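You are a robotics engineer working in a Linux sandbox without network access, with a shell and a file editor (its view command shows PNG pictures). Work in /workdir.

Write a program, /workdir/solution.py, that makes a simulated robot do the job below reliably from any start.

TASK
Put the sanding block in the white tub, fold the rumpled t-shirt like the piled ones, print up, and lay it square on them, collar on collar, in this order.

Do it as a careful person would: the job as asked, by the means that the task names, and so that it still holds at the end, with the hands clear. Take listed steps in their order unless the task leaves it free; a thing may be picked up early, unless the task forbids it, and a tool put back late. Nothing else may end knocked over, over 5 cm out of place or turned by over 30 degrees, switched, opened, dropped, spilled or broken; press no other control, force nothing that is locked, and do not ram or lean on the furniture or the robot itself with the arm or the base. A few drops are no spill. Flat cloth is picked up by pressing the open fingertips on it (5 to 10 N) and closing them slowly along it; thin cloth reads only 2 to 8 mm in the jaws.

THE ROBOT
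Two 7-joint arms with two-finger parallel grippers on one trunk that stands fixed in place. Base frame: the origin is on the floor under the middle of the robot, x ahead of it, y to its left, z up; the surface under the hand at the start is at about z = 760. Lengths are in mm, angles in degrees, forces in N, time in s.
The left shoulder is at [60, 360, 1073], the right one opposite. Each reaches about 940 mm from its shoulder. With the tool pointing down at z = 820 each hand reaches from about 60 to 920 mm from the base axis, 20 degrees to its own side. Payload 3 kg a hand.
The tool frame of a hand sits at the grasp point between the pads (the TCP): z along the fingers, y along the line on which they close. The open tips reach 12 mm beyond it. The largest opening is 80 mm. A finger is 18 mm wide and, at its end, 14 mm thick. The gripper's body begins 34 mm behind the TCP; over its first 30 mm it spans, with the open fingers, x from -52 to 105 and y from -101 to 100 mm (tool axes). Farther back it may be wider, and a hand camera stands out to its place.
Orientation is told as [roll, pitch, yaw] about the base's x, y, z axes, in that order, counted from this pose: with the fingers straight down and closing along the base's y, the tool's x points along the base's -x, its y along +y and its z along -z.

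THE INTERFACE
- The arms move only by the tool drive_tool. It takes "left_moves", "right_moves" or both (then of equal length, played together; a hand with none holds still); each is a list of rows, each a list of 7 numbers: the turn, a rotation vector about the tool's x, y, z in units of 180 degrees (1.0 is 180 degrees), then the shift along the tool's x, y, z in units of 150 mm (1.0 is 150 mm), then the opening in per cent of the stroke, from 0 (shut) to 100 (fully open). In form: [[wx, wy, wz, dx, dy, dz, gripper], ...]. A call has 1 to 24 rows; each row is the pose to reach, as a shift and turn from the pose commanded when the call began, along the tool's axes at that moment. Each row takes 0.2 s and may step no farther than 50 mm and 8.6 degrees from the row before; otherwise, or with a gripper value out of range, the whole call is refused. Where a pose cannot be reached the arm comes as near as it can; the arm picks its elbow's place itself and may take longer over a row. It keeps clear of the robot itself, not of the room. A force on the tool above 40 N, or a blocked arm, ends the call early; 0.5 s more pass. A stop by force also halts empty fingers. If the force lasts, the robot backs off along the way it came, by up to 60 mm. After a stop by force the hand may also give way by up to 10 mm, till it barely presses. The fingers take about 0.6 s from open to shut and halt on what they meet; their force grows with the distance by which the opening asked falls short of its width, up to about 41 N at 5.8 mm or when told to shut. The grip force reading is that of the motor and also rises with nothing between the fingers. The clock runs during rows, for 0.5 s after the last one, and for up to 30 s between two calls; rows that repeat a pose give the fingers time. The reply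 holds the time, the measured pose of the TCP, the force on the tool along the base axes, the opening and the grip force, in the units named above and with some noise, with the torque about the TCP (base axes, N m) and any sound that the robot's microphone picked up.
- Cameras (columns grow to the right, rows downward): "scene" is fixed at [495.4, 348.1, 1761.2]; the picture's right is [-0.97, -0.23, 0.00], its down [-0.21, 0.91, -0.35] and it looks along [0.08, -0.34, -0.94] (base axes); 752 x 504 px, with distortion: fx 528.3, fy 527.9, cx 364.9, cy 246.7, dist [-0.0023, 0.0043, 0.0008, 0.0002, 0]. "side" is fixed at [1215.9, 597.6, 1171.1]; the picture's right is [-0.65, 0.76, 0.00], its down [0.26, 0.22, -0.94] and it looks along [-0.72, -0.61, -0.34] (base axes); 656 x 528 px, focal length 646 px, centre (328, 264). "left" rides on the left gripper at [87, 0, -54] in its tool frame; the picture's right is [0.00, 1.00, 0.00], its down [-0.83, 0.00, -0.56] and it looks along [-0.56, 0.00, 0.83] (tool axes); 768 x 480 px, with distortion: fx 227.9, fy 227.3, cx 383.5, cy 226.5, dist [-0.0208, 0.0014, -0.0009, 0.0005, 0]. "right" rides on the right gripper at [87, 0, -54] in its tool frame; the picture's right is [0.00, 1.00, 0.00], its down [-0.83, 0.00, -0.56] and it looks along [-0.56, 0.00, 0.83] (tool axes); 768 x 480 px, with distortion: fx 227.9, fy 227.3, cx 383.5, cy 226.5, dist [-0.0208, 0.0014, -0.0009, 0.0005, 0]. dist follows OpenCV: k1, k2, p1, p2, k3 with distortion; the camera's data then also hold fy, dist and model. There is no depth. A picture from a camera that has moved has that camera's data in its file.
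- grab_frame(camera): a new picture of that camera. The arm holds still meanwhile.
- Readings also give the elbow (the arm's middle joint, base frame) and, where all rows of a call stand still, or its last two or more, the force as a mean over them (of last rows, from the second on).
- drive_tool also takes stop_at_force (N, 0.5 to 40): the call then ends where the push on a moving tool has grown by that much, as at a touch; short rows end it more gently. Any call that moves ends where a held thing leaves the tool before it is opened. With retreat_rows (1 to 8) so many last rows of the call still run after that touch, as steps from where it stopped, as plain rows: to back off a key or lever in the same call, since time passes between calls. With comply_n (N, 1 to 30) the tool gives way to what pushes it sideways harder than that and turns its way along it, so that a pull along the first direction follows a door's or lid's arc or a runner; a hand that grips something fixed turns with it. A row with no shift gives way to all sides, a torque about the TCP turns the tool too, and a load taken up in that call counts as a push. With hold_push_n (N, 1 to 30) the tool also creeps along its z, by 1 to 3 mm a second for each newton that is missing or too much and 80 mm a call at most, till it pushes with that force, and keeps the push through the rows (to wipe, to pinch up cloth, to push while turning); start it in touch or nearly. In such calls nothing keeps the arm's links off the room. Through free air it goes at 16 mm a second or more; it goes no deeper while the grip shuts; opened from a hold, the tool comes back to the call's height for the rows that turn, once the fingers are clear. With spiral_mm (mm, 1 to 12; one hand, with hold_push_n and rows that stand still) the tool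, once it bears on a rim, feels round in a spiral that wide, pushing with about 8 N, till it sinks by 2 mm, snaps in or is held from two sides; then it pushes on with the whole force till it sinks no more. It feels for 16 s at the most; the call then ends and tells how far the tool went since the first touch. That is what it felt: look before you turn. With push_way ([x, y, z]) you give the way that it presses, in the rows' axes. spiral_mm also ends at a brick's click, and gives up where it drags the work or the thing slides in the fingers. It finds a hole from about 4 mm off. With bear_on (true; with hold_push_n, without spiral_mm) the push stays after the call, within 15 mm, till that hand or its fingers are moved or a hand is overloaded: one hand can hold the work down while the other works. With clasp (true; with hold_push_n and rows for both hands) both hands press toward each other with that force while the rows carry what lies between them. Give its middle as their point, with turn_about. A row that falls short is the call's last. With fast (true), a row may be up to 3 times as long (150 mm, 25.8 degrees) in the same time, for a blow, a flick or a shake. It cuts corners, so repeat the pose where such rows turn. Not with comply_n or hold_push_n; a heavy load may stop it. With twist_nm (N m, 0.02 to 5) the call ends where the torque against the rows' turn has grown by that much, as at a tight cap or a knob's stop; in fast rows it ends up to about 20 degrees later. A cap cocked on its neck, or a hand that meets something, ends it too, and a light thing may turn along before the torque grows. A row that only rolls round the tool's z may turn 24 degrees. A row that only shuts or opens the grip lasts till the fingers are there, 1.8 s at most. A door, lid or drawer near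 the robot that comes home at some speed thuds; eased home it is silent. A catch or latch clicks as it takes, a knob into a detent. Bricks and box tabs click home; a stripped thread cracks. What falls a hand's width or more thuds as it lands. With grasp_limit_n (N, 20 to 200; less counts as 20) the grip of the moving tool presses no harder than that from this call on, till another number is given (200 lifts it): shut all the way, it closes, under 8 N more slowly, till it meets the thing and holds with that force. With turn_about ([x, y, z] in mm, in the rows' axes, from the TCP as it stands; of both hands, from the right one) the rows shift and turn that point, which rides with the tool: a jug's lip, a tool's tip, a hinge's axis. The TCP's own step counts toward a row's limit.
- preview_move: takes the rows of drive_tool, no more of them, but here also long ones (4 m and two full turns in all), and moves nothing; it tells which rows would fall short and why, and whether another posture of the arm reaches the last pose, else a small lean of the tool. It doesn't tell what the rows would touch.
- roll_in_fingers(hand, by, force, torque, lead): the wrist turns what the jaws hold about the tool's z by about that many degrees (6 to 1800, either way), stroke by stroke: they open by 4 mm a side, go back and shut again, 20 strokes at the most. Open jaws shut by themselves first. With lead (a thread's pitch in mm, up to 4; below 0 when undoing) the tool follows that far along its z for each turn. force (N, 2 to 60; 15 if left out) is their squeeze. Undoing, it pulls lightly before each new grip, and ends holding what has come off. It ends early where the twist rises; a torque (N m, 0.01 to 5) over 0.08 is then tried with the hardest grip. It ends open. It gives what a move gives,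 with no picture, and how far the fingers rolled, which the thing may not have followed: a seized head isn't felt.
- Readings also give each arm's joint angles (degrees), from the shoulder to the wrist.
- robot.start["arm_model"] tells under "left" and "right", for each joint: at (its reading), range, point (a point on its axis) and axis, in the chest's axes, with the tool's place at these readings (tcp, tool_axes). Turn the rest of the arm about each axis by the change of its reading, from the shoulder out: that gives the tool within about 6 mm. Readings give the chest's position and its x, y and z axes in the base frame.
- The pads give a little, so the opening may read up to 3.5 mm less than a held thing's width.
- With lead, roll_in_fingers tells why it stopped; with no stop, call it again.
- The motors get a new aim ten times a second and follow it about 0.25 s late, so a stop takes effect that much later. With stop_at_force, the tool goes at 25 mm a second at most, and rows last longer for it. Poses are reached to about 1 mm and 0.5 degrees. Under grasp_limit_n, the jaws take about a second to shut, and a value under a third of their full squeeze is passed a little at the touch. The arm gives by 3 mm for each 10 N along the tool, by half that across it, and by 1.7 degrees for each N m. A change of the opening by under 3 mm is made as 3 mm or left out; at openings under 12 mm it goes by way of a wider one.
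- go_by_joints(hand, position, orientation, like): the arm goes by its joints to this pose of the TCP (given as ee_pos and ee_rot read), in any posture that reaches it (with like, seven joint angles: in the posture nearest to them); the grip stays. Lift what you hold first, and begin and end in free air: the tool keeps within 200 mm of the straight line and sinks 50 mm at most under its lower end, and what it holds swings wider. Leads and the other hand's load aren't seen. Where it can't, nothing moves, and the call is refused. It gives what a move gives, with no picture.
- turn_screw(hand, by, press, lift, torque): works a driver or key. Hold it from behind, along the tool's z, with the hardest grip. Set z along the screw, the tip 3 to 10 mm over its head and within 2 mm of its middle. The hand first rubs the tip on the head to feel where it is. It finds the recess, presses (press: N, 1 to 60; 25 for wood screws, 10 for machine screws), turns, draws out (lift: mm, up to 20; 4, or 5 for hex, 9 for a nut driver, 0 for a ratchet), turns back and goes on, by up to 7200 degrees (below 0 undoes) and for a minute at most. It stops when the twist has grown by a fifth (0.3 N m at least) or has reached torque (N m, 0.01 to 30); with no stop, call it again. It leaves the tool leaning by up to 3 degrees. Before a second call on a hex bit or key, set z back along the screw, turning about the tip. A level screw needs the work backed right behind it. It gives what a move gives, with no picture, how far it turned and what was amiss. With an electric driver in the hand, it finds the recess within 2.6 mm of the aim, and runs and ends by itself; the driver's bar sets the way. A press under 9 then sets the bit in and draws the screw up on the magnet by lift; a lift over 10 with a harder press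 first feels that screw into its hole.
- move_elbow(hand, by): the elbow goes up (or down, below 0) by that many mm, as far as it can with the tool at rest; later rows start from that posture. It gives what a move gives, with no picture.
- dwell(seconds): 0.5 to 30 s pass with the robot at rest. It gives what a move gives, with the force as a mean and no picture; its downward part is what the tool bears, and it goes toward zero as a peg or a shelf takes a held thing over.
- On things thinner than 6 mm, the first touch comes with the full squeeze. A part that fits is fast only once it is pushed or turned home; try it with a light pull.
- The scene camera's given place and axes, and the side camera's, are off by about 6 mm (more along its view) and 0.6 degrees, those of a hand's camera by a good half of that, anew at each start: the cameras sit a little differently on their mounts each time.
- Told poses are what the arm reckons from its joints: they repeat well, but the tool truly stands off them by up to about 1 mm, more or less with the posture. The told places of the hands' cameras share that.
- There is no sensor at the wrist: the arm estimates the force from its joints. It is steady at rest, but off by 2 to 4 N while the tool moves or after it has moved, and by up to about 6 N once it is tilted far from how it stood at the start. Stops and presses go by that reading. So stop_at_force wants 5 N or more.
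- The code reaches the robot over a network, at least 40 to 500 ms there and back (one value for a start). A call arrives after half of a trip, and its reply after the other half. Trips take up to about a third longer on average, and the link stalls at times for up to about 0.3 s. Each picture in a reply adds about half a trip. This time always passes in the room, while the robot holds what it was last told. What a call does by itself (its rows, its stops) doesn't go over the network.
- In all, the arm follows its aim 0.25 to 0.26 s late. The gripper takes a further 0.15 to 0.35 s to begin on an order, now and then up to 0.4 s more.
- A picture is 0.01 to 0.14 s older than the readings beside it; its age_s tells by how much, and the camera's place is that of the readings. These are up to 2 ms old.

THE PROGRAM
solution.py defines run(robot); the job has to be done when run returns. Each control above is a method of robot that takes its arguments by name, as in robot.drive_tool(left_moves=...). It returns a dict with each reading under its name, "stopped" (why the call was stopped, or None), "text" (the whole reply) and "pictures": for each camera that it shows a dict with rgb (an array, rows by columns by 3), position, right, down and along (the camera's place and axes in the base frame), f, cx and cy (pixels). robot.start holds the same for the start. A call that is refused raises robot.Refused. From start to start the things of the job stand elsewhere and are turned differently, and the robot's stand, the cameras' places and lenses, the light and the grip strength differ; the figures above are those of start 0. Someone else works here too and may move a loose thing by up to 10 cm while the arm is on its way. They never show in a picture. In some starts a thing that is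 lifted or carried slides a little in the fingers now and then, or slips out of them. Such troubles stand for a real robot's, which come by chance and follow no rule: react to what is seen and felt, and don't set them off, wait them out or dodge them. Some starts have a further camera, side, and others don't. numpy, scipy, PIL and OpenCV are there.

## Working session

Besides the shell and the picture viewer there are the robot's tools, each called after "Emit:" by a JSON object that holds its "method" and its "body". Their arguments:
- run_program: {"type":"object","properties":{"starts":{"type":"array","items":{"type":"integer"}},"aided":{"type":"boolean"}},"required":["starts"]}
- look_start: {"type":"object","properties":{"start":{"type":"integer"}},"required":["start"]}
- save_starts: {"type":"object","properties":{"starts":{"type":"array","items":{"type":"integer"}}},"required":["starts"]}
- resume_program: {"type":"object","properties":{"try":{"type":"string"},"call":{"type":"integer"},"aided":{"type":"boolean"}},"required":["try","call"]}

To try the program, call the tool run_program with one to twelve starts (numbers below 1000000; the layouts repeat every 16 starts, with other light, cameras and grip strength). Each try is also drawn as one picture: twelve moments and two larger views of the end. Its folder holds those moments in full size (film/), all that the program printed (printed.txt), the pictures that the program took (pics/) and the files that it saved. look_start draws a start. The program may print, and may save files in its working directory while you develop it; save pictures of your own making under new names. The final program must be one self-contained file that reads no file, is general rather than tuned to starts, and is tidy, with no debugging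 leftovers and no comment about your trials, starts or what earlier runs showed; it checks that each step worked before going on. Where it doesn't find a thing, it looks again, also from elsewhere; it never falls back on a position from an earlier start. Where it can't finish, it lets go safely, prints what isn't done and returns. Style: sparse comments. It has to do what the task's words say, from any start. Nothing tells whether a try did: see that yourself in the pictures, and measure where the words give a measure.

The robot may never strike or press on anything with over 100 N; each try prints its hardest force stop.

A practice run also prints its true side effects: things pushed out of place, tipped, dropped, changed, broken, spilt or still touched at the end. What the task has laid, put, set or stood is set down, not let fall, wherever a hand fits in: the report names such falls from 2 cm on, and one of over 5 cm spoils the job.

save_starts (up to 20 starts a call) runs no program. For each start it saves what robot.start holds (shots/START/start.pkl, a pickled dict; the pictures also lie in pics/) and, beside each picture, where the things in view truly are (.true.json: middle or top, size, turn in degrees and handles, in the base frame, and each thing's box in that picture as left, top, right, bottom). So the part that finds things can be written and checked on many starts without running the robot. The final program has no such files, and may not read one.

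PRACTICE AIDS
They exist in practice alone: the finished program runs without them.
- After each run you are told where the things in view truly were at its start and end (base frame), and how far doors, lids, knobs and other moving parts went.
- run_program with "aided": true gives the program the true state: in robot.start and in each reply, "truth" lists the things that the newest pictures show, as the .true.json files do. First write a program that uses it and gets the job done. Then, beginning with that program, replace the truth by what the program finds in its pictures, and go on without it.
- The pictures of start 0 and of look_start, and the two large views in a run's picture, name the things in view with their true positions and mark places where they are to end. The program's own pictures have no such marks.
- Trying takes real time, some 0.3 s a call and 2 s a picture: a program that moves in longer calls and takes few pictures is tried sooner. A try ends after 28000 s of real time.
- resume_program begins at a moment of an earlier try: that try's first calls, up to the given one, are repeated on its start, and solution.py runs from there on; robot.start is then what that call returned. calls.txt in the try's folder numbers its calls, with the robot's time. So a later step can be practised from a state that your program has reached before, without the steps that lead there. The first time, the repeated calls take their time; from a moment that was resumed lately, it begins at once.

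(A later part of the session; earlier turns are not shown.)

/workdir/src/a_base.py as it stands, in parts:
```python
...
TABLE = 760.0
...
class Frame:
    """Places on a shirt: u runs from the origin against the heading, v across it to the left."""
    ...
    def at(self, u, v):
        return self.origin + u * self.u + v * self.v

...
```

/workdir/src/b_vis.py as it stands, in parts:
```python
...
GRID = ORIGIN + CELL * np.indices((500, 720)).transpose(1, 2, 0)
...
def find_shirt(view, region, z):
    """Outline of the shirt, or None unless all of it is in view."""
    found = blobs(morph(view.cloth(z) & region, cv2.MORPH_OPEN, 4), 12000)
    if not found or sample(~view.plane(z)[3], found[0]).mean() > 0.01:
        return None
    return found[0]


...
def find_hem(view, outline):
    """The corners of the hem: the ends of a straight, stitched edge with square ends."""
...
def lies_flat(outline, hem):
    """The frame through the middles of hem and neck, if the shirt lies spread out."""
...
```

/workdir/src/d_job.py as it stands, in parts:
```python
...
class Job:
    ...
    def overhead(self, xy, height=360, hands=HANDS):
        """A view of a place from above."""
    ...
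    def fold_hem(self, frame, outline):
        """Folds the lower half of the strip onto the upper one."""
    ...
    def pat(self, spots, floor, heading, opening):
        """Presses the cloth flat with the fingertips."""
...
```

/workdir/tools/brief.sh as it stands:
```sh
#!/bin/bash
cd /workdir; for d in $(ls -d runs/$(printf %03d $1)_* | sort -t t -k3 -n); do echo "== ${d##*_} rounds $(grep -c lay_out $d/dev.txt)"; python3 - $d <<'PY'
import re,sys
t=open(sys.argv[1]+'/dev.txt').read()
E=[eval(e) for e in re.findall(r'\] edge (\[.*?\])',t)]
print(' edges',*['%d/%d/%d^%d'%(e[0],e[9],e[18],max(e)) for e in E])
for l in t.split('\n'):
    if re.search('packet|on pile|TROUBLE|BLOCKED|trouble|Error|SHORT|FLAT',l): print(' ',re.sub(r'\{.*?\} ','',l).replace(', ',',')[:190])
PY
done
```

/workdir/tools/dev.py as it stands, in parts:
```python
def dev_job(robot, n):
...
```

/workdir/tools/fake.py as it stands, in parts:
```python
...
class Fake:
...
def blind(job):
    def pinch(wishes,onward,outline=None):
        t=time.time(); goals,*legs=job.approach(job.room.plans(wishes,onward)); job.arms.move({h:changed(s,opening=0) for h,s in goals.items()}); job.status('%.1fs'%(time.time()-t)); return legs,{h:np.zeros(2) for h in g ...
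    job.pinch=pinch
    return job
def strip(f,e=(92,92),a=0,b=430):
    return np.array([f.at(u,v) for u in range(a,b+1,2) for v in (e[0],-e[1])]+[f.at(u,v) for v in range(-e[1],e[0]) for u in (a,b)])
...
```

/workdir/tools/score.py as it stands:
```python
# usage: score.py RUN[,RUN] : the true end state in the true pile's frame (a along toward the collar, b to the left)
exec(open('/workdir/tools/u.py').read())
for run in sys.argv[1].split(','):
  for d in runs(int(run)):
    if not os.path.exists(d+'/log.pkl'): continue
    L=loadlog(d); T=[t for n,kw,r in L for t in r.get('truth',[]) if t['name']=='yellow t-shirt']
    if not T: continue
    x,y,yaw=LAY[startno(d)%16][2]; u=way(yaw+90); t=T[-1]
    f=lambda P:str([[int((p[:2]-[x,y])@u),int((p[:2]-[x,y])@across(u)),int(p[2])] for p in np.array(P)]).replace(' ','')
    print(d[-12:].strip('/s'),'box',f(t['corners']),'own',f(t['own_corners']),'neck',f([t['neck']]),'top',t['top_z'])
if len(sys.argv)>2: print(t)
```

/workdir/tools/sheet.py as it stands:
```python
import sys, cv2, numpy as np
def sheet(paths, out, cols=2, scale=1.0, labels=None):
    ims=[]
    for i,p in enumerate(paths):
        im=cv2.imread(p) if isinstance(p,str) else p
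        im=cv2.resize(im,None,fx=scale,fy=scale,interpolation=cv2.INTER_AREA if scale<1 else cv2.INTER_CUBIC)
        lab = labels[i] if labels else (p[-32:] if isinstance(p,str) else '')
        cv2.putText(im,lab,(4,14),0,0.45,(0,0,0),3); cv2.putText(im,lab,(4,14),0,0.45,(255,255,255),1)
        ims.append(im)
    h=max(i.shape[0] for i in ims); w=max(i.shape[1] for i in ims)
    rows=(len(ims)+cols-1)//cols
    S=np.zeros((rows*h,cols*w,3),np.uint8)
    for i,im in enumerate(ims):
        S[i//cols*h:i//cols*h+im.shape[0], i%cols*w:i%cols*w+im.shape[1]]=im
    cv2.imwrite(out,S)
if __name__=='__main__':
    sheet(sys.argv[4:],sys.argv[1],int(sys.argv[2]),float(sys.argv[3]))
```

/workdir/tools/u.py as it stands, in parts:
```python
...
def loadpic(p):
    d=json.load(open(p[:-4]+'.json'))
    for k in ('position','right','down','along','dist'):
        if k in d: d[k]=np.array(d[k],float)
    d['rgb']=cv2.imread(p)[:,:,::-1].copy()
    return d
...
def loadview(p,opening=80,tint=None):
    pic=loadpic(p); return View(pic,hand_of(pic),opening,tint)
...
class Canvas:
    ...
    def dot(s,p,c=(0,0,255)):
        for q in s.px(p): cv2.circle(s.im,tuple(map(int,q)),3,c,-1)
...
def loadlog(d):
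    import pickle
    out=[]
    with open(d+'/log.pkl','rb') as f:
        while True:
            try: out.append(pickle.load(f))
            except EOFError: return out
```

```bash
cd /workdir; sed 's/{[^}]*} //g' runs/045_start39/dev.txt | grep -v "shift\|pinched\|folded\|TRUE" | cut -c1-170
```

```text
match 0.97 [356] on pile [0, 0, 0] 123 [97, 96, 98, 114, 111, 107, 105, 102, 98, 92]
match 0.96 [359] on pile [2, -4, 0] 125 [88, 92, 92, 95, 95, 93, 92, 94, 94, 93]
[383] lay_out None None  
[402] taut 297 the force on the tool changed  l[501,40,1202,0,-1,0] w3.8 r[502,-257,1201,0,0,0] w6.4
hemcost 4.3 [419] lay_out None None  
[436] taut 474 the force on the tool changed  l[503,128,1201,0,0,0] w3.8 r[503,-346,1201,0,0,0] w3.5
hemcost 4.5 [450] lay_out None None  
[467] taut 403 the force on the tool changed  l[503,94,1201,0,0,0] w3.2 r[502,-309,1202,0,0,0] w3.5
hemcost 2.6 [485] lay_out [[666, -258], [655, 41]] 2  
trouble: a move was stopped: stopped in row 3 (left hand): the held thing left the tool; the commanded pose is now the measured one
hemcost 1.6 [512] lay_out [[687, -261], [654, 40]] 6  
hemcost 1.6 flat? len 401 skew -5 body 146..163 sh 157 [545] lay_out [[720, -254], [736, 34]] -3  
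hemcost 1.1 flat? len 409 skew -6 body 148..162 sh 167 [581] lay_out [[723, -245], [730, 46]] -1  
[596] taut 369  the force on the tool changed l[502,77,1201,0,-1,0] w4.6 r[503,-291,1201,0,1,0] w3.5
hemcost 2.6 [613] lay_out [[707, -263], [730, 52]] -4  
hemcost 1.1 flat? len 402 skew -9 body 148..164 sh 163 [645] lay_out [[729, -249], [731, 53]] -1  
hemcost 1.0 flat? len 384 skew -1 body 137..199 sh 149 [684] lay_out [[717, -259], [723, 41]] -1  
[700] taut 375  the force on the tool changed l[500,79,1202,0,-1,0] w4.9 r[503,-295,1202,0,1,0] w3.5
hemcost 1.9 [712] lay_out [[715, -249], [732, 62]] -3  
hemcost 0.9 flat? len 393 skew -6 body 150..178 sh 156 [746] lay_out [[724, -250], [723, 53]] 0  
hemcost 1.6 flat? len 384 skew -7 body 140..190 sh 151 [784] lay_out [[725, -249], [720, 32]] 1  
[799] taut 380 the force on the tool changed  l[502,83,1202,0,-1,0] w4.6 r[501,-297,1202,0,0,0] w4.3
hemcost 1.3 [816] lay_out [[729, -249], [725, 59]] 1  
hemcost 1.3 flat? len 365 skew -2 body 135..217 sh 155 [852] lay_out [[719, -251], [728, 56]] -2  
hemcost 1.2 flat? len 389 skew -3 body 142..182 sh 166 [889] lay_out [[725, -249], [730, 48]] -1  
[906] taut 382  the force on the tool changed l[501,83,1203,0,-1,0] w4.6 r[502,-299,1202,0,0,0] w4.3
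hemcost 1.9 [922] lay_out [[719, -253], [732, 60]] -2  
hemcost 1.1 flat? len 404 skew -7 body 147..159 sh 167 [952] lay_out [[728, -244], [726, 54]] 0  
hemcost 1.1 flat? len 371 skew 2 body 140..194 sh 122 [991] lay_out [[724, -247], [710, 42]] 3  
[1005] taut 395 the force on the tool changed  l[502,89,1201,0,0,0] w4.6 r[503,-306,1202,0,1,0] w3.5
hemcost -0.2 [1019] lay_out [[726, -264], [726, 34]] 0  
hemcost 0.1 flat? len 424 skew -1 body 151..155 sh 190 [1057] lay_out [[732, -252], [736, 36]] -1  FLAT
[1057] edge [151, 155, 155, 155, 155, 155, 155, 155, 155, 155, 155, 157, 183, 188, 192, 192, 192, 188, 164, 114] [424, 0]
[1083] edge [73, 77, 79, 81, 83, 85, 85, 85, 87, 87, 87, 87, 87, 87, 86, 86, 86, 86, 86, 86] [426, -3]
[1083] edge [146, 147, 147, 147, 147, 149, 149, 149, 151, 151, 153, 175, 181, 189, 196, 196, 194, 184, 144, 102] [426, -3]
[1110] edge [70, 69, 69, 71, 75, 77, 79, 81, 83, 83, 83, 83, 83, 83, 84, 84, 84, 86, 86, 86] [424, 6]
[1118] patted None r[480,-106,817,-1,0,0] w71.9
[1155] packet 198 220 [[83, 81, 81, 81, 82, 82, 82, 84, 84], [85, 83, 83, 83, 82, 80, 80, 82, 78]]
[1159] lay_out None None  
[1185] taut 309 the force on the tool changed  l[501,47,1201,0,0,0] w2.0 r[502,-262,1201,0,0,0] w4.6
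hemcost 4.1 [1203] lay_out None None  
[1224] taut 406 the force on the tool changed  l[502,94,1199,0,0,0] w2.3 r[502,-311,1201,1,0,0] w4.1
hemcost 0.8 [1238] lay_out [[411, -315], [691, -281]] -83 up 
trouble: the hands cannot get there
hemcost 0.7 [1244] lay_out [[412, -316], [692, -280]] -83 up 
hemcost 6.3 [1271] lay_out None None  
[1290] taut 348 the force on the tool changed  l[503,65,1200,0,0,0] w8.1 r[504,-282,1200,0,0,0] w3.5
hemcost 4.8 [1304] lay_out None None  
[1323] taut 365 the force on the tool changed  l[502,73,1201,-1,0,0] w4.6 r[503,-292,1200,0,0,0] w3.2
hemcost 4.2 [1335] lay_out None None  
[1357] taut 499  the force on the tool changed l[502,141,1200,0,0,0] w4.3 r[503,-358,1200,0,0,0] w5.2
hemcost 4.0 [1370] lay_out None None  
[1388] taut 418 the force on the tool changed  l[503,101,1201,0,0,0] w3.8 r[503,-316,1199,0,0,0] w4.6
hemcost 1.3 [1401] lay_out [[673, -203], [583, 46]] 20  
hemcost 1.1 flat? len 410 skew 6 body 133..151 sh 152 [1432] lay_out [[725, -241], [727, 17]] 0  
hemcost 1.2 flat? len 409 skew 3 body 135..154 sh 169 [1471] lay_out [[727, -233], [727, 21]] 0  
[1488] taut 366 the force on the tool changed  l[504,75,1201,0,0,0] w4.3 r[503,-291,1202,0,1,0] w4.1
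hemcost 0.9 [1506] lay_out [[735, -261], [730, 40]] 1  
hemcost -0.4 flat? len 416 skew 2 body 145..160 sh 181 [1544] lay_out [[735, -247], [730, 44]] 1  FLAT
[1544] edge [151, 151, 151, 150, 148, 148, 149, 147, 145, 147, 152, 180, 188, 192, 199, 199, 195, 171, 121, 88] [416, 0]
[1569] edge [71, 75, 80, 80, 82, 84, 85, 87, 87, 85, 86, 86, 84, 84, 85, 85, 83, 83, 84, 82] [416, -6]
[1569] edge [151, 153, 153, 154, 154, 154, 154, 153, 153, 155, 156, 188, 196, 192, 190, 185, 183, 167, 141, 92] [416, -6]
[1600] edge [73, 73, 74, 78, 80, 80, 82, 81, 81, 81, 82, 82, 82, 84, 85, 85, 85, 85, 85, 84] [416, -1]
[1608] patted None r[478,-98,815,-1,0,0] w71.6
TROUBLE the hands cannot get there
[1615] lay_out None None  
[1637] taut 444 the force on the tool changed  l[502,114,1201,-1,-1,0] w5.2 r[501,-330,1200,0,1,0] w6.4
hemcost 3.9 [1650] lay_out None None  
[1668] taut 401 the force on the tool changed  l[503,92,1201,0,0,0] w3.5 r[503,-308,1199,0,0,0] w3.2
hemcost 1.8 [1681] lay_out [[411, -309], [680, -230]] -74  
hemcost 0.6 [1725] lay_out [[724, -240], [725, 35]] 0 up 
[1746] taut 373 the force on the tool changed  l[502,79,1202,-1,-1,0] w4.9 r[502,-294,1202,0,0,0] w3.5
hemcost 0.3 [1759] lay_out [[364, -250], [645, -307]] -101 up 
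hemcost 2.0 flat? len 376 skew 7 body 132..206 sh 116 [1798] lay_out [[737, -243], [721, 40]] 3  
hemcost 2.0 flat? len 374 skew 15 body 154..258 sh 37 [1833] lay_out [[727, 35], [403, 73]] 83  
[1851] taut 426 the force on the tool changed  l[503,106,1202,0,-1,0] w2.3 r[501,-320,1201,0,1,0] w4.1
hemcost 1.3 [1863] lay_out [[376, -324], [642, -274]] -79  
hemcost 2.0 flat? len 405 skew 2 body 136..154 sh 173 [1918] lay_out [[722, -234], [728, 30]] -1  
hemcost 2.3 flat? len 418 skew 2 body 136..155 sh 181 [1957] lay_out [[729, -235], [728, 28]] 0  FLAT
[1957] edge [144, 155, 155, 155, 154, 153, 153, 152, 151, 151, 150, 183, 181, 184, 188, 189, 185, 172, 128, 85] [418, 5]
[1983] edge [70, 73, 75, 78, 80, 83, 84, 86, 87, 87, 86, 87, 87, 88, 90, 91, 91, 88, 87, 77] [414, 5]
[1983] edge [130, 138, 141, 141, 142, 142, 143, 142, 143, 143, 144, 190, 189, 187, 184, 184, 181, 170, 146, 99] [414, 5]
[2009] edge [58, 62, 67, 69, 70, 73, 75, 76, 78, 79, 79, 80, 79, 81, 82, 83, 85, 84, 82, 79] [412, 6]
[2017] patted None r[473,-95,816,-2,0,0] w71.9
[2044] packet 184 224 [[77, 78, 78, 79, 79, 76, 78, 79, 78], [89, 88, 88, 87, 88, 88, 91, 89, 84]]
[2047] pile [[458, 360], 0]
[2076] laid l[392,420,844,-91,0,0] w6.4 r[392,297,843,89,0,0] w7.2
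[2105] patted None l[495,400,869,-1,0,0] w29.6
match 0.98 [2109] on pile [-20, -6, -3] 127 [90, 94, 92, 92, 89, 87, 87, 86, 86, 84]
match 0.97 [2114] on pile [-18, -4, -3] 129 [86, 94, 92, 93, 93, 91, 90, 90, 90, 89]
```

View /workdir/runs/045_start39/film.png

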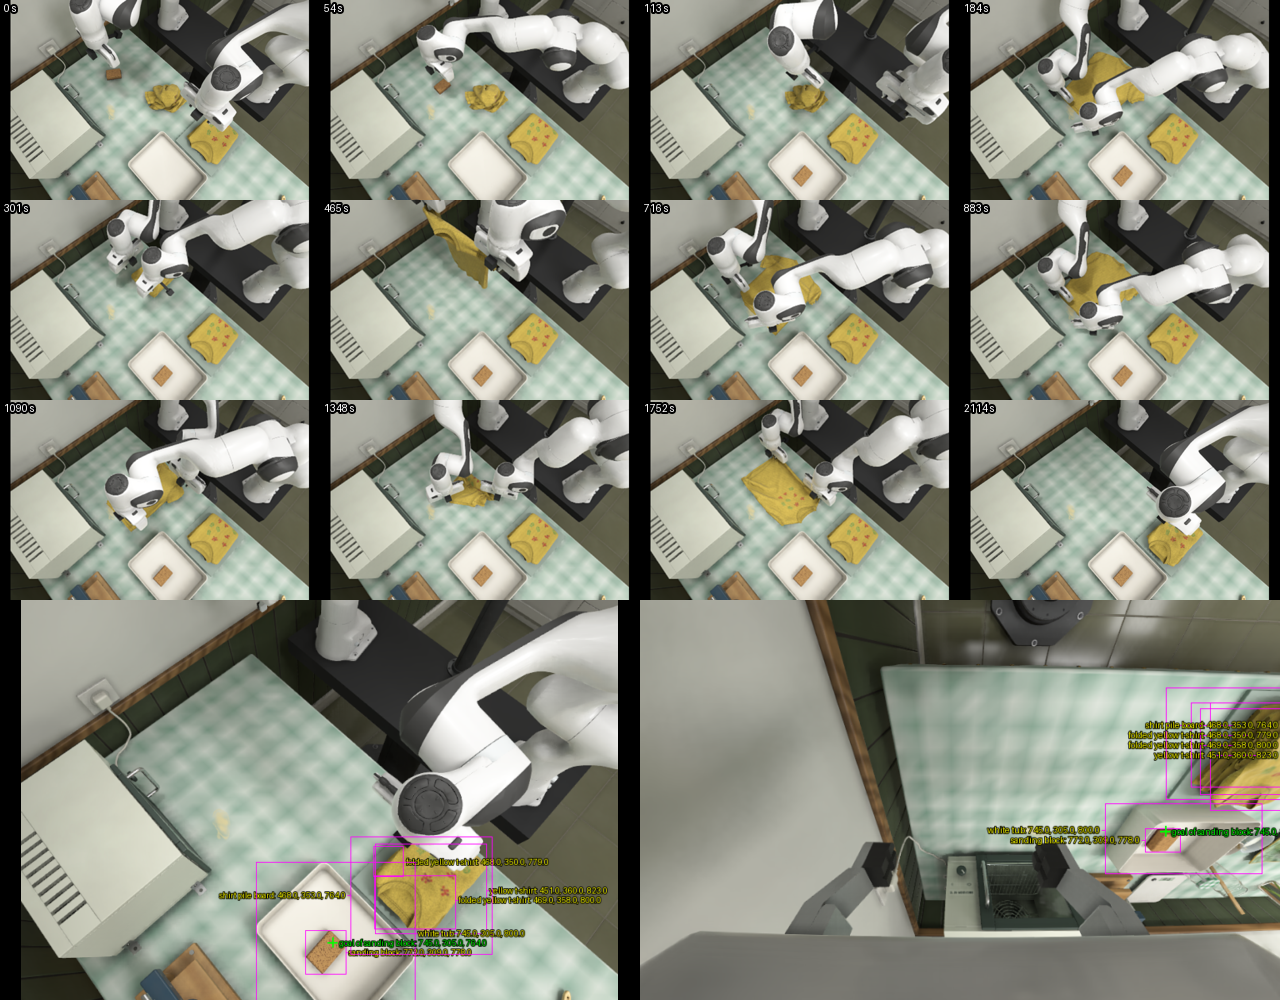

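```bash
cd /workdir; tools/brief.sh 43 | grep -v "SHORT\|BLOCKED\|on pile" | cut -c1-170; grep -n -A6 "1608\] patted" runs/045_start39/dev.txt | cut -c1-250; cat /tmp/f2.py; cat tools/fake.py
```

```text
== start32 rounds 3
 edges 148/156/166^188 94/96/92^100 143/151/146^186 72/87/89^90
  hemcost 0.7 flat? len 423 skew -0 body 147..159 sh 181 [109] lay_out [[764,-290],[756,-9]] 2  FLAT
  [214] packet 193 209 [[93,91,88,89,89,90,89,89],[88,85,85,84,81,84,84,87]]
== start35 rounds 3
 edges 147/158/165^191 91/98/95^100 144/147/123^193 82/84/84^84
  hemcost 0.4 flat? len 421 skew -1 body 144..159 sh 186 [153] lay_out [[725,-283],[720,-2]] 1  FLAT
  [247] packet 189 227 [[87,85,84,83,83,82,84,84,81],[90,89,89,88,86,85,84,86,85]]
  TROUBLE a move was stopped: a hand fell short of its goal
== start36 rounds 3
 edges 146/149/137^185 81/87/87^88 143/157/105^211 69/87/89^91
  hemcost -0.0 flat? len 414 skew 0 body 146..161 sh 180 [162] lay_out [[767,-291],[759,-5]] 2  FLAT
  [271] packet 185 223 [[87,87,88,88,89,89,88,88,88],[87,87,85,84,82,83,83,86,86]]
== start37 rounds 3
 edges 155/160/160^192 88/97/96^97 145/156/133^217 84/86/92^92
  hemcost -0.7 flat? len 425 skew -2 body 152..160 sh 181 [169] lay_out [[616,-356],[601,-49]] 3  FLAT
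  TROUBLE the hands cannot get there
== start39 rounds 3
 edges 152/159/149^189 91/95/91^95 146/155/120^227 85/91/96^98
  hemcost -0.5 flat? len 415 skew -2 body 149..159 sh 184 [193] lay_out [[728,-244],[720,54]] 2  FLAT
  [294] packet 190 222 [[93,92,92,91,93,94,95,96,95],[93,92,91,92,91,90,92,89,88]]
== start40 rounds 3
 edges 151/160/161^193 93/92/87^95 146/149/105^204
  hemcost -0.7 flat? len 418 skew -1 body 150..160 sh 182 [134] lay_out [[629,-267],[622,38]] 1  FLAT
  TROUBLE a pinch took no cloth
148:[1608] patted None r[478,-98,815,-1,0,0] w71.6
149-TROUBLE the hands cannot get there
150-[1615] lay_out None None  
151-[1620] shift [0, 0] [0, 0]
152-[1625] pinched l[334,-47,776,-94,-1,0] w0.0 r[730,-153,778,1,0,0] w6.1
153-[1631] pinched l[342,-49,776,-94,0,0] w5.2 r[730,-152,778,1,0,0] w6.1
154-[1637] taut 444 the force on the tool changed  l[502,114,1201,-1,-1,0] w5.2 r[501,-330,1200,0,1,0] w6.4
exec(open('/workdir/tools/fake.py').read())
for n in (0,5,13,15):
    print('==',n)
    job=blind(dev_job(Fake(n),n)); f=Frame(np.array(HEMS[n],float),1); T=tee(f); job.arms.look=lambda h:h
    note=job.note; job.note=lambda *w: None if w[0]=='edge' else note(*w)
    print(job.overhead(f.at(200,0)))
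    job.pat([f.at(u, 0) for u in (360, 325, 290, 255)], TABLE + 8, 1, 72)
    job.fold_hem(f,strip(f,(80,80))); print(job.overhead(f.at(300,0)), job.overhead(job.room.pile[0],340,["left"]))
# kinematic stand-in for the robot, for planner checks
exec(open('/workdir/solution.py').read())
import pickle,time
np.set_printoptions(suppress=True,linewidth=200)
log=print
class Fake:
    Refused=ValueError
    def __init__(s,n):
        s.start=pickle.load(open(f'/workdir/shots/{n}/start.pkl','rb')); s.K={h:Linkage(s.start,h) for h in HANDS}; s.q={h:s.K[h].home.copy() for h in HANDS}; s.t=0; s.w={h:80. for h in HANDS}; s.roll=0
    def reply(s):
        r={'stopped':None,'text':'','time':s.t}
        for h in HANDS:
            p,T,_,_=s.K[h].pose(s.q[h]); r[h+'_ee_pos']=p.tolist(); r[h+'_ee_rot']=Rotation.from_matrix(T@DOWN).as_euler('xyz',degrees=True).tolist(); r[h+'_width']=max(s.w[h],3.); r[h+'_joint angles']=np.degrees(s.q[h]).tolist()
        return r
    def drive_tool(s,**kw):
        for h in HANDS:
            if h+'_moves' in kw:
                p,T,_,_=s.K[h].pose(s.q[h])
                for m in kw[h+'_moves']:
                    G=T@Rotation.from_rotvec(np.array(m[:3])*np.pi).as_matrix(); g=p+T@np.array(m[3:6])*150
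                    for _ in range(3):
                        tcp,tool,axis,point=s.K[h].pose(s.q[h]); J=np.vstack([np.cross(axis,tcp-point).T/1000,axis.T]); e=np.r_[(g-tcp)/1000,cv2.Rodrigues(G@tool.T)[0][:,0]]
                        s.q[h]=s.q[h]+J.T@np.linalg.solve(J@J.T+1e-5*np.eye(6),e)
                    s.w[h]=m[6]*.8; s.roll=max(s.roll,abs(np.degrees(s.q[h][2])))
                n=len(kw[h+'_moves'])
        s.t+=.2*n+.7
        return s.reply()
    def go_by_joints(s,hand,position,orientation,like):
        q=np.radians(like); a=s.K[hand].pose(s.q[hand]); m=s.K[hand].pose((q+s.q[hand])/2); b=s.K[hand].pose(q)
        if gap(a[0],b[0])>3 or gap(a[0],m[0])>25: print('[reset err %.0f swing %.0f]'%(gap(a[0],b[0]),gap(a[0],m[0])),end=' ')
        s.q[hand]=q; s.t+=1.5
        return s.reply()
def blind(job):
    def pinch(wishes,onward,outline=None):
        t=time.time(); goals,*legs=job.approach(job.room.plans(wishes,onward)); job.arms.move({h:changed(s,opening=0) for h,s in goals.items()}); job.status('%.1fs'%(time.time()-t)); return legs,{h:np.zeros(2) for h in goals}
    job.pinch=pinch
    return job
def strip(f,e=(92,92),a=0,b=430):
    return np.array([f.at(u,v) for u in range(a,b+1,2) for v in (e[0],-e[1])]+[f.at(u,v) for v in range(-e[1],e[0]) for u in (a,b)])
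def tee(f):
    P=[(0,152),(250,152),(260,165),(300,215),(370,225),(405,150),(430,55),(430,-55),(405,-150),(370,-225),(300,-215),(260,-165),(250,-152),(0,-152)]
    return even(np.array([f.at(*p) for p in P]),2)
HEMS={0:(770,-152),13:(805,-100),9:(730,-207),2:(622,-105),5:(630,-200),1:(730,-115),15:(618,-108)}
```

```bash
cd /workdir; python3 tools/score.py 37,43,45; grep -h "TRUE" runs/045_start39/dev.txt | cut -c1-100; cat > /tmp/g.py <<'EOF'
exec(open('/workdir/tools/fake.py').read())
import sys
for n,hem in ((7,(733,-102)),(5,(609,-203)),(0,(770,-152)),(13,(805,-100)),(15,(618,-108)),(9,(730,-207))):
  for e in ((72,72),(82,82)):
    job=blind(dev_job(Fake(n),n)); f=Frame(np.array(hem,float),1); job.arms.look=lambda h:h
    job.note=lambda *w: None
    job.overhead(f.at(200,0))
    job.pat([f.at(u, 0) for u in (360, 325, 290, 255)], TABLE + 8, 1, 72)
    try: job.fold_hem(f,strip(f,e)); print(n,e,'ok')
    except Trouble as t: print(n,e,t)
EOF
python3 /tmp/g.py
```

```text
037_start1 box [[113,-76,821],[103,89,811],[-107,97,818],[-109,-86,828]] own [[64,69,815],[60,-61,823],[21,-59,831],[10,49,823]] neck [[115,0,812]] top 844.0
037_start2 box [[113,-78,817],[106,96,810],[-107,91,834],[-104,-92,823]] own [[54,49,816],[61,-84,812],[63,-67,823],[7,62,828]] neck [[120,6,809]] top 842.0
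037_start6 box [[242,-474,766],[244,-302,762],[-159,-316,769],[-166,-483,768]] own [[246,-356,776],[221,-440,775],[-107,-473,781],[-81,-363,787]] neck [[-176,-400,762]] top 795.0
037_start9 box [[114,-72,813],[112,94,814],[-101,89,823],[-101,-83,821]] own [[91,87,812],[67,-52,814],[30,-70,821],[6,58,828]] neck [[120,15,802]] top 842.0
037_start12 box [[114,-79,818],[110,80,812],[-111,83,821],[-106,-90,824]] own [[73,78,815],[50,-64,821],[16,-50,826],[9,28,822]] neck [[118,0,810]] top 842.0
037_start13 box [[107,-69,819],[82,102,816],[-124,94,826],[-117,-83,826]] own [[16,106,771],[39,-43,817],[-7,-22,829],[-10,9,820]] neck [[105,8,812]] top 842.0
043_start32 box [[105,-71,819],[99,72,819],[-103,82,824],[-97,-102,819]] own [[90,32,815],[78,-50,816],[14,-66,825],[-8,67,819]] neck [[105,3,812]] top 841.0
043_start35 box [[115,-87,814],[112,77,810],[-82,90,826],[-90,-83,836]] own [[62,34,813],[57,-71,818],[46,-60,831],[18,11,830]] neck [[118,-2,807]] top 856.0
043_start36 box [[109,-63,826],[91,98,814],[-106,79,834],[-113,-84,829]] own [[72,39,821],[31,-39,815],[43,-53,818],[-16,4,824]] neck [[111,11,812]] top 850.0
043_start37 box [[233,-513,767],[228,-362,763],[-175,-364,765],[-182,-530,766]] own [[231,-421,777],[218,-452,773],[-90,-507,771],[-70,-445,774]] neck [[-186,-452,763]] top 794.0
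043_start39 box [[106,-83,818],[99,91,808],[-111,86,811],[-116,-88,827]] own [[36,114,775],[55,-46,812],[13,-68,832],[11,-13,825]] neck [[110,-15,812]] top 848.0
043_start40 box [[259,-542,772],[270,-302,766],[-82,-260,761],[-147,-549,770]] own [[270,-302,766],[252,-487,781],[-42,-502,779],[-84,-266,775]] neck [[-154,-463,762]] top 796.0
045_start39 box [[102,-80,817],[110,80,818],[-115,85,823],[-120,-67,817]] own [[32,32,812],[28,-42,814],[24,-26,812],[53,48,812]] neck [[124,-7,812]] top 843.0
TRUE {'corners':[[577,276,818],[567,451,808],[356,443,811],[354,267,827]],'top_z':848,'own_corners':
TRUE {'corners':[[577,276,818],[567,451,808],[356,443,811],[354,267,827]],'top_z':848,'own_corners':
TRUE {'corners':[[534,-192,764],[537,-28,779],[333,-24,764],[331,-188,769]],'top_z':805,'own_corners
TRUE {'corners':[[549,-20,774],[337,-19,767],[340,-176,769],[537,-189,769]],'top_z':816,'own_corners
TRUE {'corners':[[573,279,817],[578,440,818],[352,441,823],[350,288,817]],'top_z':843,'own_corners':
TRUE {'corners':[[573,279,817],[578,440,818],[352,441,823],[350,288,817]],'top_z':843,'own_corners':
{r 26>0} 7 (72, 72) ok
{r 26>0} 7 (82, 82) ok
{l -7>-22} {m16} {l 24>0} 5 (72, 72) ok
{l -7>-22} {m16} {l 24>0} 5 (82, 82) ok
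{r 25>0} 0 (72, 72) ok
{r 25>0} 0 (82, 82) ok
13 (72, 72) ok
13 (82, 82) ok
{m16} {r 58>0} 15 (72, 72) ok
{m16} {r 58>0} 15 (82, 82) ok
{r 32>0} 9 (72, 72) ok
{r 32>0} 9 (82, 82) ok
```

```bash
cd /workdir; sed 's/{[^}]*} //g' runs/045_start39/dev.txt | grep -A5 "\[1057\] edge\|\[1544\] edge\|\[1957\] edge" | cut -c1-150; echo; sed 's/{[^}]*} //g' runs/043_start39/dev.txt | grep -A6 "FLAT" | cut -c1-150;  sed 's/{[^}]*} //g' runs/043_start37/dev.txt | grep -A6 "FLAT" | cut -c1-150; cat tools/flat.py | head -8
```

```text
[1057] edge [151, 155, 155, 155, 155, 155, 155, 155, 155, 155, 155, 157, 183, 188, 192, 192, 192, 188, 164, 114] [424, 0]
w0.04 w0.05 [1066] shift [4, 1] [0, 1]
[1071] pinched l[381,-279,774,-1,0,0] w4.1 r[713,-244,776,0,0,-1] w3.5
[1074] folded l[380,-146,789,0,0,0] w3.8 r[713,-147,781,0,0,0] w3.5
[1083] edge [73, 77, 79, 81, 83, 85, 85, 85, 87, 87, 87, 87, 87, 87, 86, 86, 86, 86, 86, 86] [426, -3]
[1083] edge [146, 147, 147, 147, 147, 149, 149, 149, 151, 151, 153, 175, 181, 189, 196, 196, 194, 184, 144, 102] [426, -3]
--
[1544] edge [151, 151, 151, 150, 148, 148, 149, 147, 145, 147, 152, 180, 188, 192, 199, 199, 195, 171, 121, 88] [416, 0]
w0.04 w0.03 [1552] shift [4, 0] [0, 0]
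[1556] pinched l[403,-280,774,-1,0,0] w4.3 r[711,-239,776,-1,0,0] w3.2
[1560] folded l[406,-112,789,-1,0,0] w4.1 r[710,-136,778,0,0,0] w3.2
[1569] edge [71, 75, 80, 80, 82, 84, 85, 87, 87, 85, 86, 86, 84, 84, 85, 85, 83, 83, 84, 82] [416, -6]
[1569] edge [151, 153, 153, 154, 154, 154, 154, 153, 153, 155, 156, 188, 196, 192, 190, 185, 183, 167, 141, 92] [416, -6]
--
[1957] edge [144, 155, 155, 155, 154, 153, 153, 152, 151, 151, 150, 183, 181, 184, 188, 189, 185, 172, 128, 85] [418, 5]
w0.05 w0.03 [1964] shift [4, 0] [-3, 0]
[1972] pinched l[387,-262,776,-2,0,0] w4.6 r[704,-234,775,-2,0,0] w3.8
[1974] folded l[392,-132,791,-2,0,0] w4.3 r[706,-136,781,-1,0,0] w3.8
[1983] edge [70, 73, 75, 78, 80, 83, 84, 86, 87, 87, 86, 87, 87, 88, 90, 91, 91, 88, 87, 77] [414, 5]
[1983] edge [130, 138, 141, 141, 142, 142, 143, 142, 143, 143, 144, 190, 189, 187, 184, 184, 181, 170, 146, 99] [414, 5]

hemcost -0.5 flat? len 415 skew -2 body 149..159 sh 184 [193] lay_out [[728, -244], [720, 54]] 2  FLAT
[193] edge [152, 156, 155, 155, 156, 157, 157, 158, 158, 159, 159, 161, 180, 184, 187, 189, 187, 180, 149, 91] [415, 0]
w0.03 w0.02 [201] shift [6, 0] [0, 0]
[205] pinched l[392,-289,777,4,0,0] w2.9 r[714,-238,775,3,0,0] w3.2
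[207] folded l[384,-164,790,4,0,0] w2.6 r[707,-140,780,4,0,0] w3.2
[216] edge [91, 92, 93, 92, 94, 94, 94, 95, 95, 95, 95, 94, 94, 94, 94, 94, 93, 93, 91, 85] [415, 0]
[216] edge [146, 147, 148, 150, 150, 150, 152, 153, 154, 155, 181, 198, 209, 227, 227, 214, 195, 171, 120, 69] [415, 0]
hemcost -0.7 flat? len 425 skew -2 body 152..160 sh 181 [169] lay_out [[616, -356], [601, -49]] 3  FLAT
[169] edge [155, 156, 158, 157, 157, 158, 160, 160, 160, 160, 160, 162, 184, 192, 190, 187, 181, 176, 160, 104] [425, 0]
SHORT [[265.0, -393.0, 910.0, 5.0, 0.0, 0.0, 28.0], [595.0, -349.0, 990.0, 5.0, 0.0, 0.0, 26.0]] ['left hand out of reach, approached as far as the ar
BLOCKED a move was stopped: a hand fell short of its goal
SHORT [[265.0, -393.0, 910.0, -10.0, 0.0, 0.0, 28.0], [595.0, -349.0, 990.0, 5.0, 0.0, 0.0, 26.0]] ['left hand out of reach, approached as far as the 
BLOCKED a move was stopped: a hand fell short of its goal
SHORT [[265.0, -393.0, 910.0, 5.0, 0.0, 0.0, 28.0], [595.0, -349.0, 990.0, -10.0, 0.0, 0.0, 26.0]] ['left hand out of reach, approached as far as the 
# usage: flat.py RUN starts [k ...]: the k-th overhead pictures from the one in which the shirt lies flat, in the shirt's frame, with the true corners
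import os; os.path.exists("/workdir/view/a.png") and os.remove("/workdir/view/a.png")
exec(open('/workdir/tools/u.py').read()); exec(open('/workdir/tools/kin.py').read())
log=lambda *a,**k:None
ks=[int(k) for k in sys.argv[3].split(',')] if len(sys.argv)>3 else [0]
u0=int(sys.argv[4]) if len(sys.argv)>4 else -15; S=float(sys.argv[5]) if len(sys.argv)>5 else 1.0
R=[]
for st in sys.argv[2].split(','):
```

```bash
cd /workdir; sed -n 8,34p tools/flat.py; cat tools/u.py | sed -n 1,69p | cut -c1-200 | grep -n "def \|class "; grep -n "grab_frame" runs/045_start39/calls.txt | awk '$2>1050 && $2<1160'; ls runs/045_start39/pics | sed -n 1,6p
```

```text
for st in sys.argv[2].split(','):
    d='/workdir/runs/%03d_start%s'%(int(sys.argv[1]),st)
    fs=[f for f in sorted(glob.glob(d+'/pics/*.png')) if ('left' in f or 'right' in f)]
    L=[r for n,kw,r in loadlog(d) if n=='grab_frame' and kw['camera']!='side']; fs=fs[-len(L):]
    over=[(f,r) for f,r in zip(fs,L) if loadpic(f)['position'][2]>1090]
    frame=None
    for i,(f,r) in enumerate(over):
        try: v=loadview(f); o=find_shirt(v,GRID[...,1]<150,765); hem=o is not None and find_hem(v,o); frame=hem and lies_flat(o,hem)
        except Exception: continue
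        if frame: break
    if not frame: print(st,'never flat'); continue
    for k in ks:
        if i+k>=len(over): continue
        f,r=over[i+k]; v=loadview(f)
        U,V=np.meshgrid(np.arange(u0,450,1/S),np.arange(215,-215,-1/S),indexing='ij')
        P=frame.at(U[...,None],V[...,None]); uv=v.project(np.dstack([P,np.full(U.shape,768)])).astype(np.float32)
        im=cv2.remap(v.picture['rgb'][:,:,::-1].copy(),uv[...,0],uv[...,1],cv2.INTER_CUBIC)
        for a in range(0,450,50):
            for b in range(-200,201,50): cv2.drawMarker(im,(int((215-b)*S),int((a-u0)*S)),(255,0,0),0,3)
        for t in r.get('truth',[]):
            if t['name']=='yellow t-shirt':
                for c in t['own_corners']+[t['neck']]:
                    a,b=frame.of(np.array(c[:2])); cv2.circle(im,(int((215-b)*S),int((a-u0)*S)),3,(0,0,255) if c[2]>764 else (255,0,255),-1)
        cv2.putText(im,'%s+%d'%(st,k),(5,15),0,.5,(0,0,255),1); R.append(im)
per=min(len(R),int(1500/R[0].shape[1]))
while len(R)%per: R.append(R[0]*0)
cv2.imwrite('/workdir/view/a.png',np.vstack([np.hstack(R[i:i+per]) for i in range(0,len(R),per)]))
5:def loadpic(p):
11:def hand_of(pic):
19:def loadview(p,opening=80,tint=None):
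21:def ortho(pic,x0,x1,y0,y1,z=765,s=1.0,grid=50):
34:class Canvas:
35:    def __init__(s,pic,x0,x1,y0,y1,z=765,k=1.0,grid=50):
37:    def px(s,p):
39:    def poly(s,p,c=(0,0,255),closed=True): cv2.polylines(s.im,[s.px(p)],closed,c,1)
40:    def dot(s,p,c=(0,0,255)):
59:def startno(d): return int(d.split('start')[-1])
60:def runs(n): return sorted(glob.glob('/workdir/runs/%03d_*'%n),key=startno)
63:def loadlog(d):
526:526 1057.2 s grab_frame
530:530 1066.0 s grab_frame
531:531 1066.2 s grab_frame
540:540 1083.5 s grab_frame
544:544 1091.3 s grab_frame
545:545 1091.7 s grab_frame
554:554 1109.9 s grab_frame
562:562 1128.1 s grab_frame
563:563 1128.3 s grab_frame
574:574 1154.8 s grab_frame
578:578 1158.7 s grab_frame
1012_right.json
1012_right.png
1016_left.json
1016_left.png
1017_right.json
1017_right.png
```

```bash
cd /workdir; cat > /tmp/v.py <<'EOF'
exec(open('/workdir/tools/u.py').read())
d='/workdir/runs/045_start39'
fs=sorted([f for f in glob.glob(d+'/pics/*.png') if ('left' in f or 'right' in f)],key=lambda f:int(f.split('/')[-1].split('_')[0]))
L=[r for n,kw,r in loadlog(d) if n=='grab_frame' and kw['camera']!='side']; fs=fs[-len(L):]
R=[]
for t in (581,784,889,1057,1083,1110,1432,1957):
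    i=np.argmin([abs(r['time']-t) for r in L]); pic=loadpic(fs[i])
    c=Canvas(pic,280,760,-340,130,z=765,k=.8,grid=50)
    for tt in L[i].get('truth',[]):
        if tt['name']=='yellow t-shirt': c.dot(np.array(tt['own_corners']+[tt['neck']])[:,:2])
    cv2.putText(c.im,str(t),(5,15),0,.5,(0,0,255),1); R.append(c.im)
cv2.imwrite('/workdir/view/a.png',np.vstack([np.hstack(R[:4]),np.hstack(R[4:])]))
EOF
python3 /tmp/v.py
```

```text
Traceback (most recent call last):
  File "/tmp/v.py", line 7, in <module>
    i=np.argmin([abs(r['time']-t) for r in L]); pic=loadpic(fs[i])
                     ~^^^^^^^^
KeyError: 'time'
```

View /workdir/view/a.png

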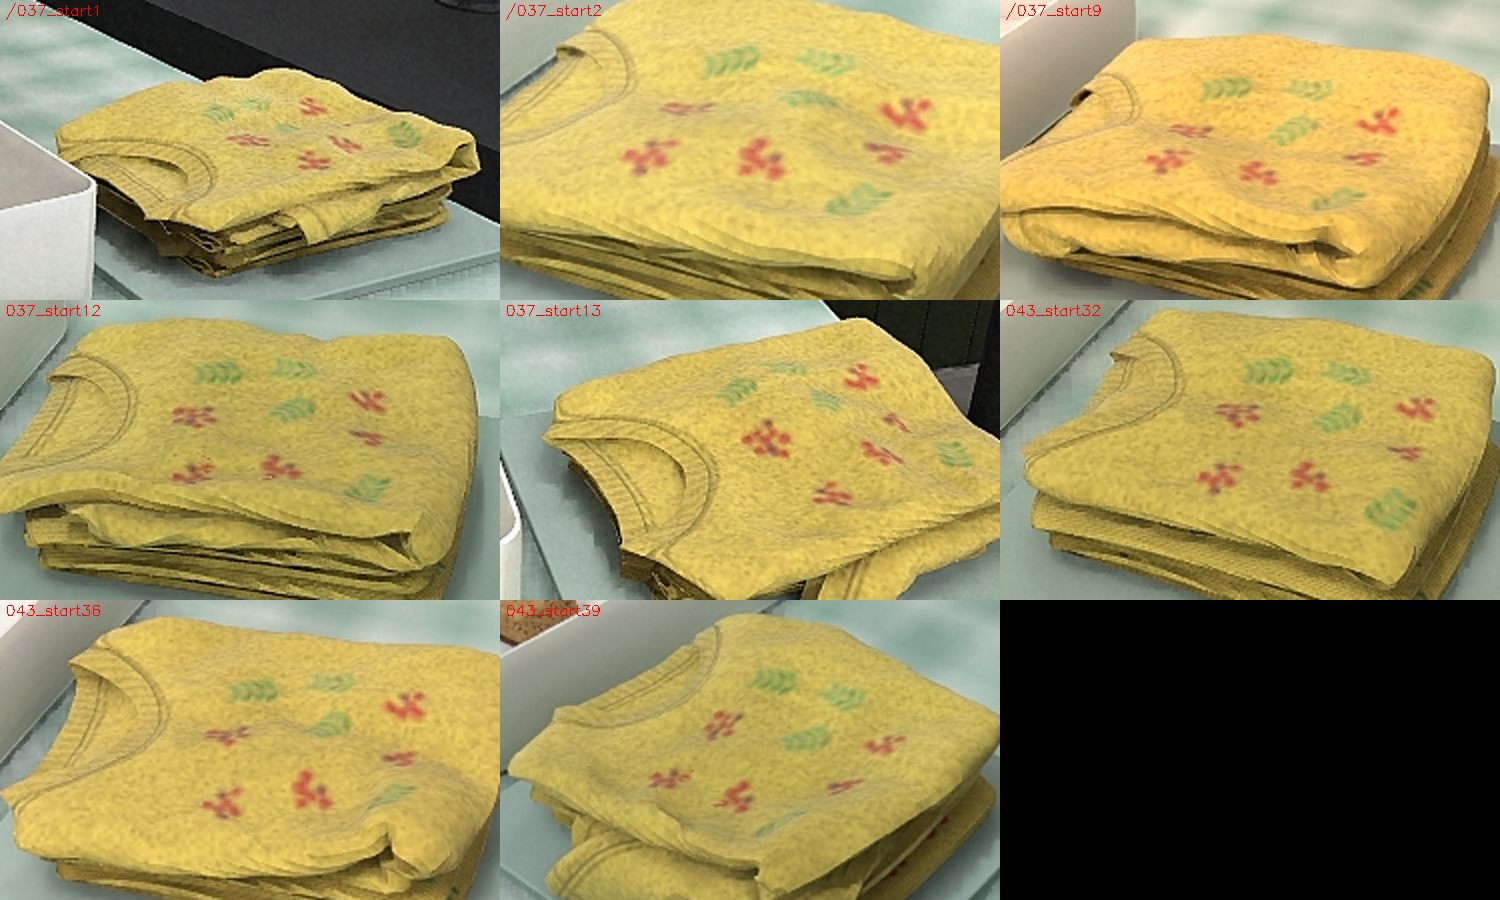

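```bash
cd /workdir; rm view/a.png; cat > /tmp/v.py <<'EOF'
exec(open('/workdir/tools/u.py').read())
d='/workdir/runs/045_start39'
fs=sorted([f for f in glob.glob(d+'/pics/*.png') if ('left' in f or 'right' in f)],key=lambda f:int(f.split('/')[-1].split('_')[0]))
L=[];tm=0
for n,kw,r in loadlog(d):
    tm=r.get('time',tm)
    if n=='grab_frame' and kw['camera']!='side': L.append((tm,r))
fs=fs[-len(L):]
R=[]
for t in (581,784,889,1057,1083,1110,1432,1957):
    i=np.argmin([abs(r[0]-t) for r in L]); pic=loadpic(fs[i])
    c=Canvas(pic,280,760,-340,130,z=765,k=.8,grid=50)
    for tt in L[i][1].get('truth',[]):
        if tt['name']=='yellow t-shirt': c.dot(np.array(tt['own_corners']+[tt['neck']])[:,:2])
    cv2.putText(c.im,str(t),(5,15),0,.5,(0,0,255),1); R.append(c.im)
cv2.imwrite('/workdir/view/a.png',np.vstack([np.hstack(R[:4]),np.hstack(R[4:])]))
EOF
python3 /tmp/v.py
```

```text
(no output)
```

View /workdir/view/a.png

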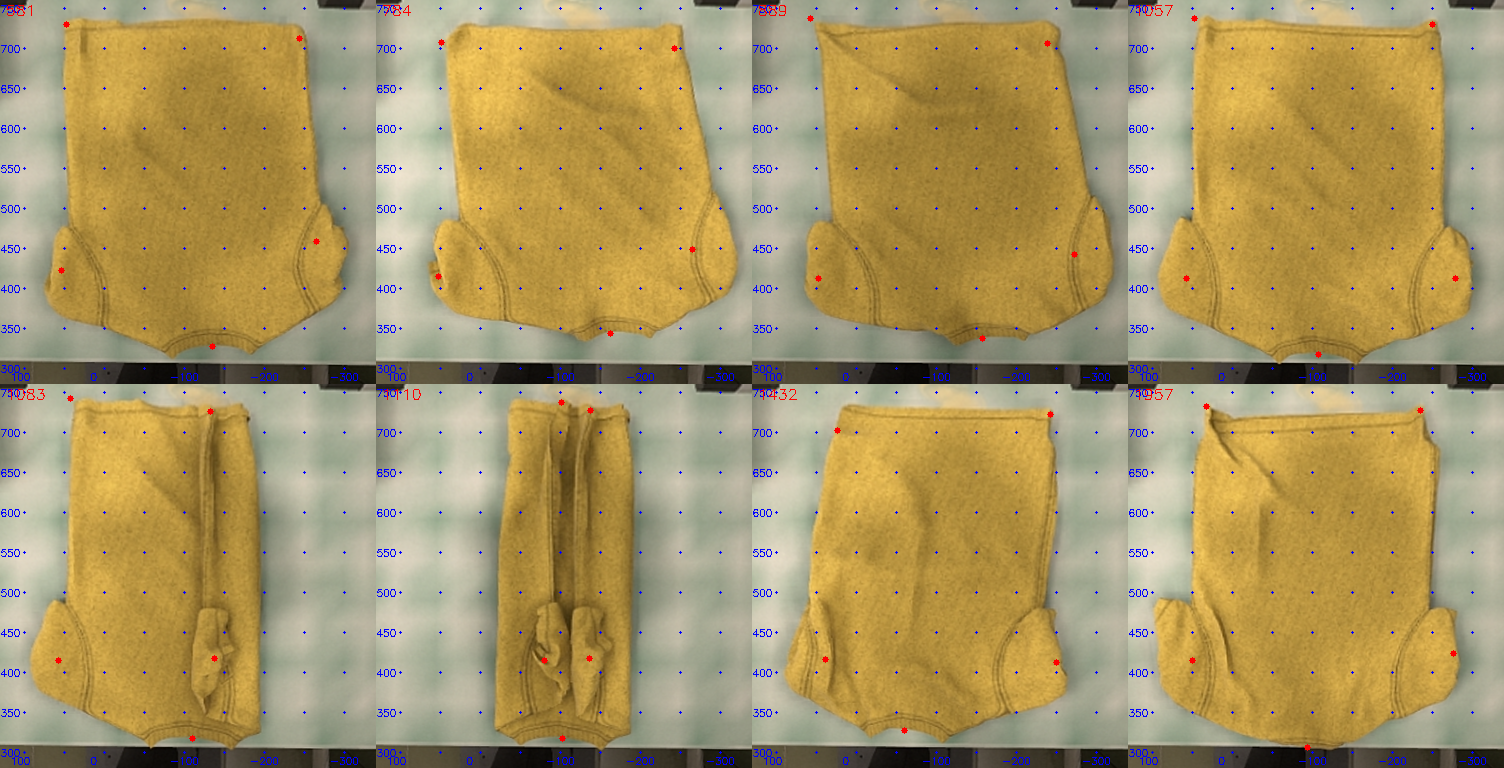

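```bash
cd /workdir; cat > /tmp/g.py <<'EOF'
exec(open('/workdir/tools/u.py').read())
exec(open('/workdir/tools/fake.py').read())
d='/workdir/runs/045_start39'
fs=sorted([f for f in glob.glob(d+'/pics/*.png') if ('left' in f or 'right' in f)],key=lambda f:int(f.split('/')[-1].split('_')[0]))
L=[];tm=0
for n,kw,r in loadlog(d):
    tm=r.get('time',tm)
    if n=='grab_frame' and kw['camera']!='side': L.append((tm,r))
fs=fs[-len(L):]
at=lambda t:loadview(fs[np.argmin([abs(r[0]-t) for r in L])])
v=at(1544); o=find_shirt(v,GRID[...,1]<150,765); f=lies_flat(o,find_hem(v,o)); o=find_shirt(at(1600),GRID[...,1]<150,765)
job=blind(dev_job(Fake(7),7)); job.arms.look=lambda h:h
m=job.room.margin
def mm(a,b):
    r=m(a,b); print('m%.0f'%r,end=' '); return r
job.room.margin=mm
p=job.room.pinches
def pp(h,w,on):
    r=p(h,w,on); print(h,w.xy.round(),[(round(c),s[0][3:6].round().tolist()) for c,s in r]); return r
job.room.pinches=pp
job.fold_hem(f,o)
EOF
python3 /tmp/g.py 2>&1 | cut -c1-900
```

```text
hemcost -0.4 flat? len 416 skew 2 body 145..160 sh 181 left [726. -35.] [(85, [44.0, 0.0, 4.0]), (27, [-46.0, 0.0, 4.0]), (27, [-46.0, 0.0, 4.0]), (85, [59.0, 10.0, -2.0]), (89, [-61.0, -10.0, -2.0]), (88, [-136.0, 0.0, 4.0]), (87, [-121.0, 10.0, -2.0]), (26, [44.0, 8.0, -5.0]), (26, [-46.0, -9.0, -4.0]), (29, [-136.0, 8.0, -5.0])]
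right [ 732. -167.] [(64, [-46.0, -9.0, -4.0]), (109, [134.0, -9.0, -4.0])]
m-57 m-34 m-32 m-32 m-57 m-57 m-19 m-28 m-28 m-57 m-57 m-39 m-57 m-39 m-28 m-57 m-39 m-57 m-39 m-9 Traceback (most recent call last):
  File "/tmp/g.py", line 21, in <module>
    job.fold_hem(f,o)
    ~~~~~~~~~~~~^^^^^
  File "<string>", line 1268, in fold_hem
  File "<string>", line 1218, in fold
  File "<string>", line 35, in pinch
  File "<string>", line 904, in approach
Blocked: the hands cannot get there
```

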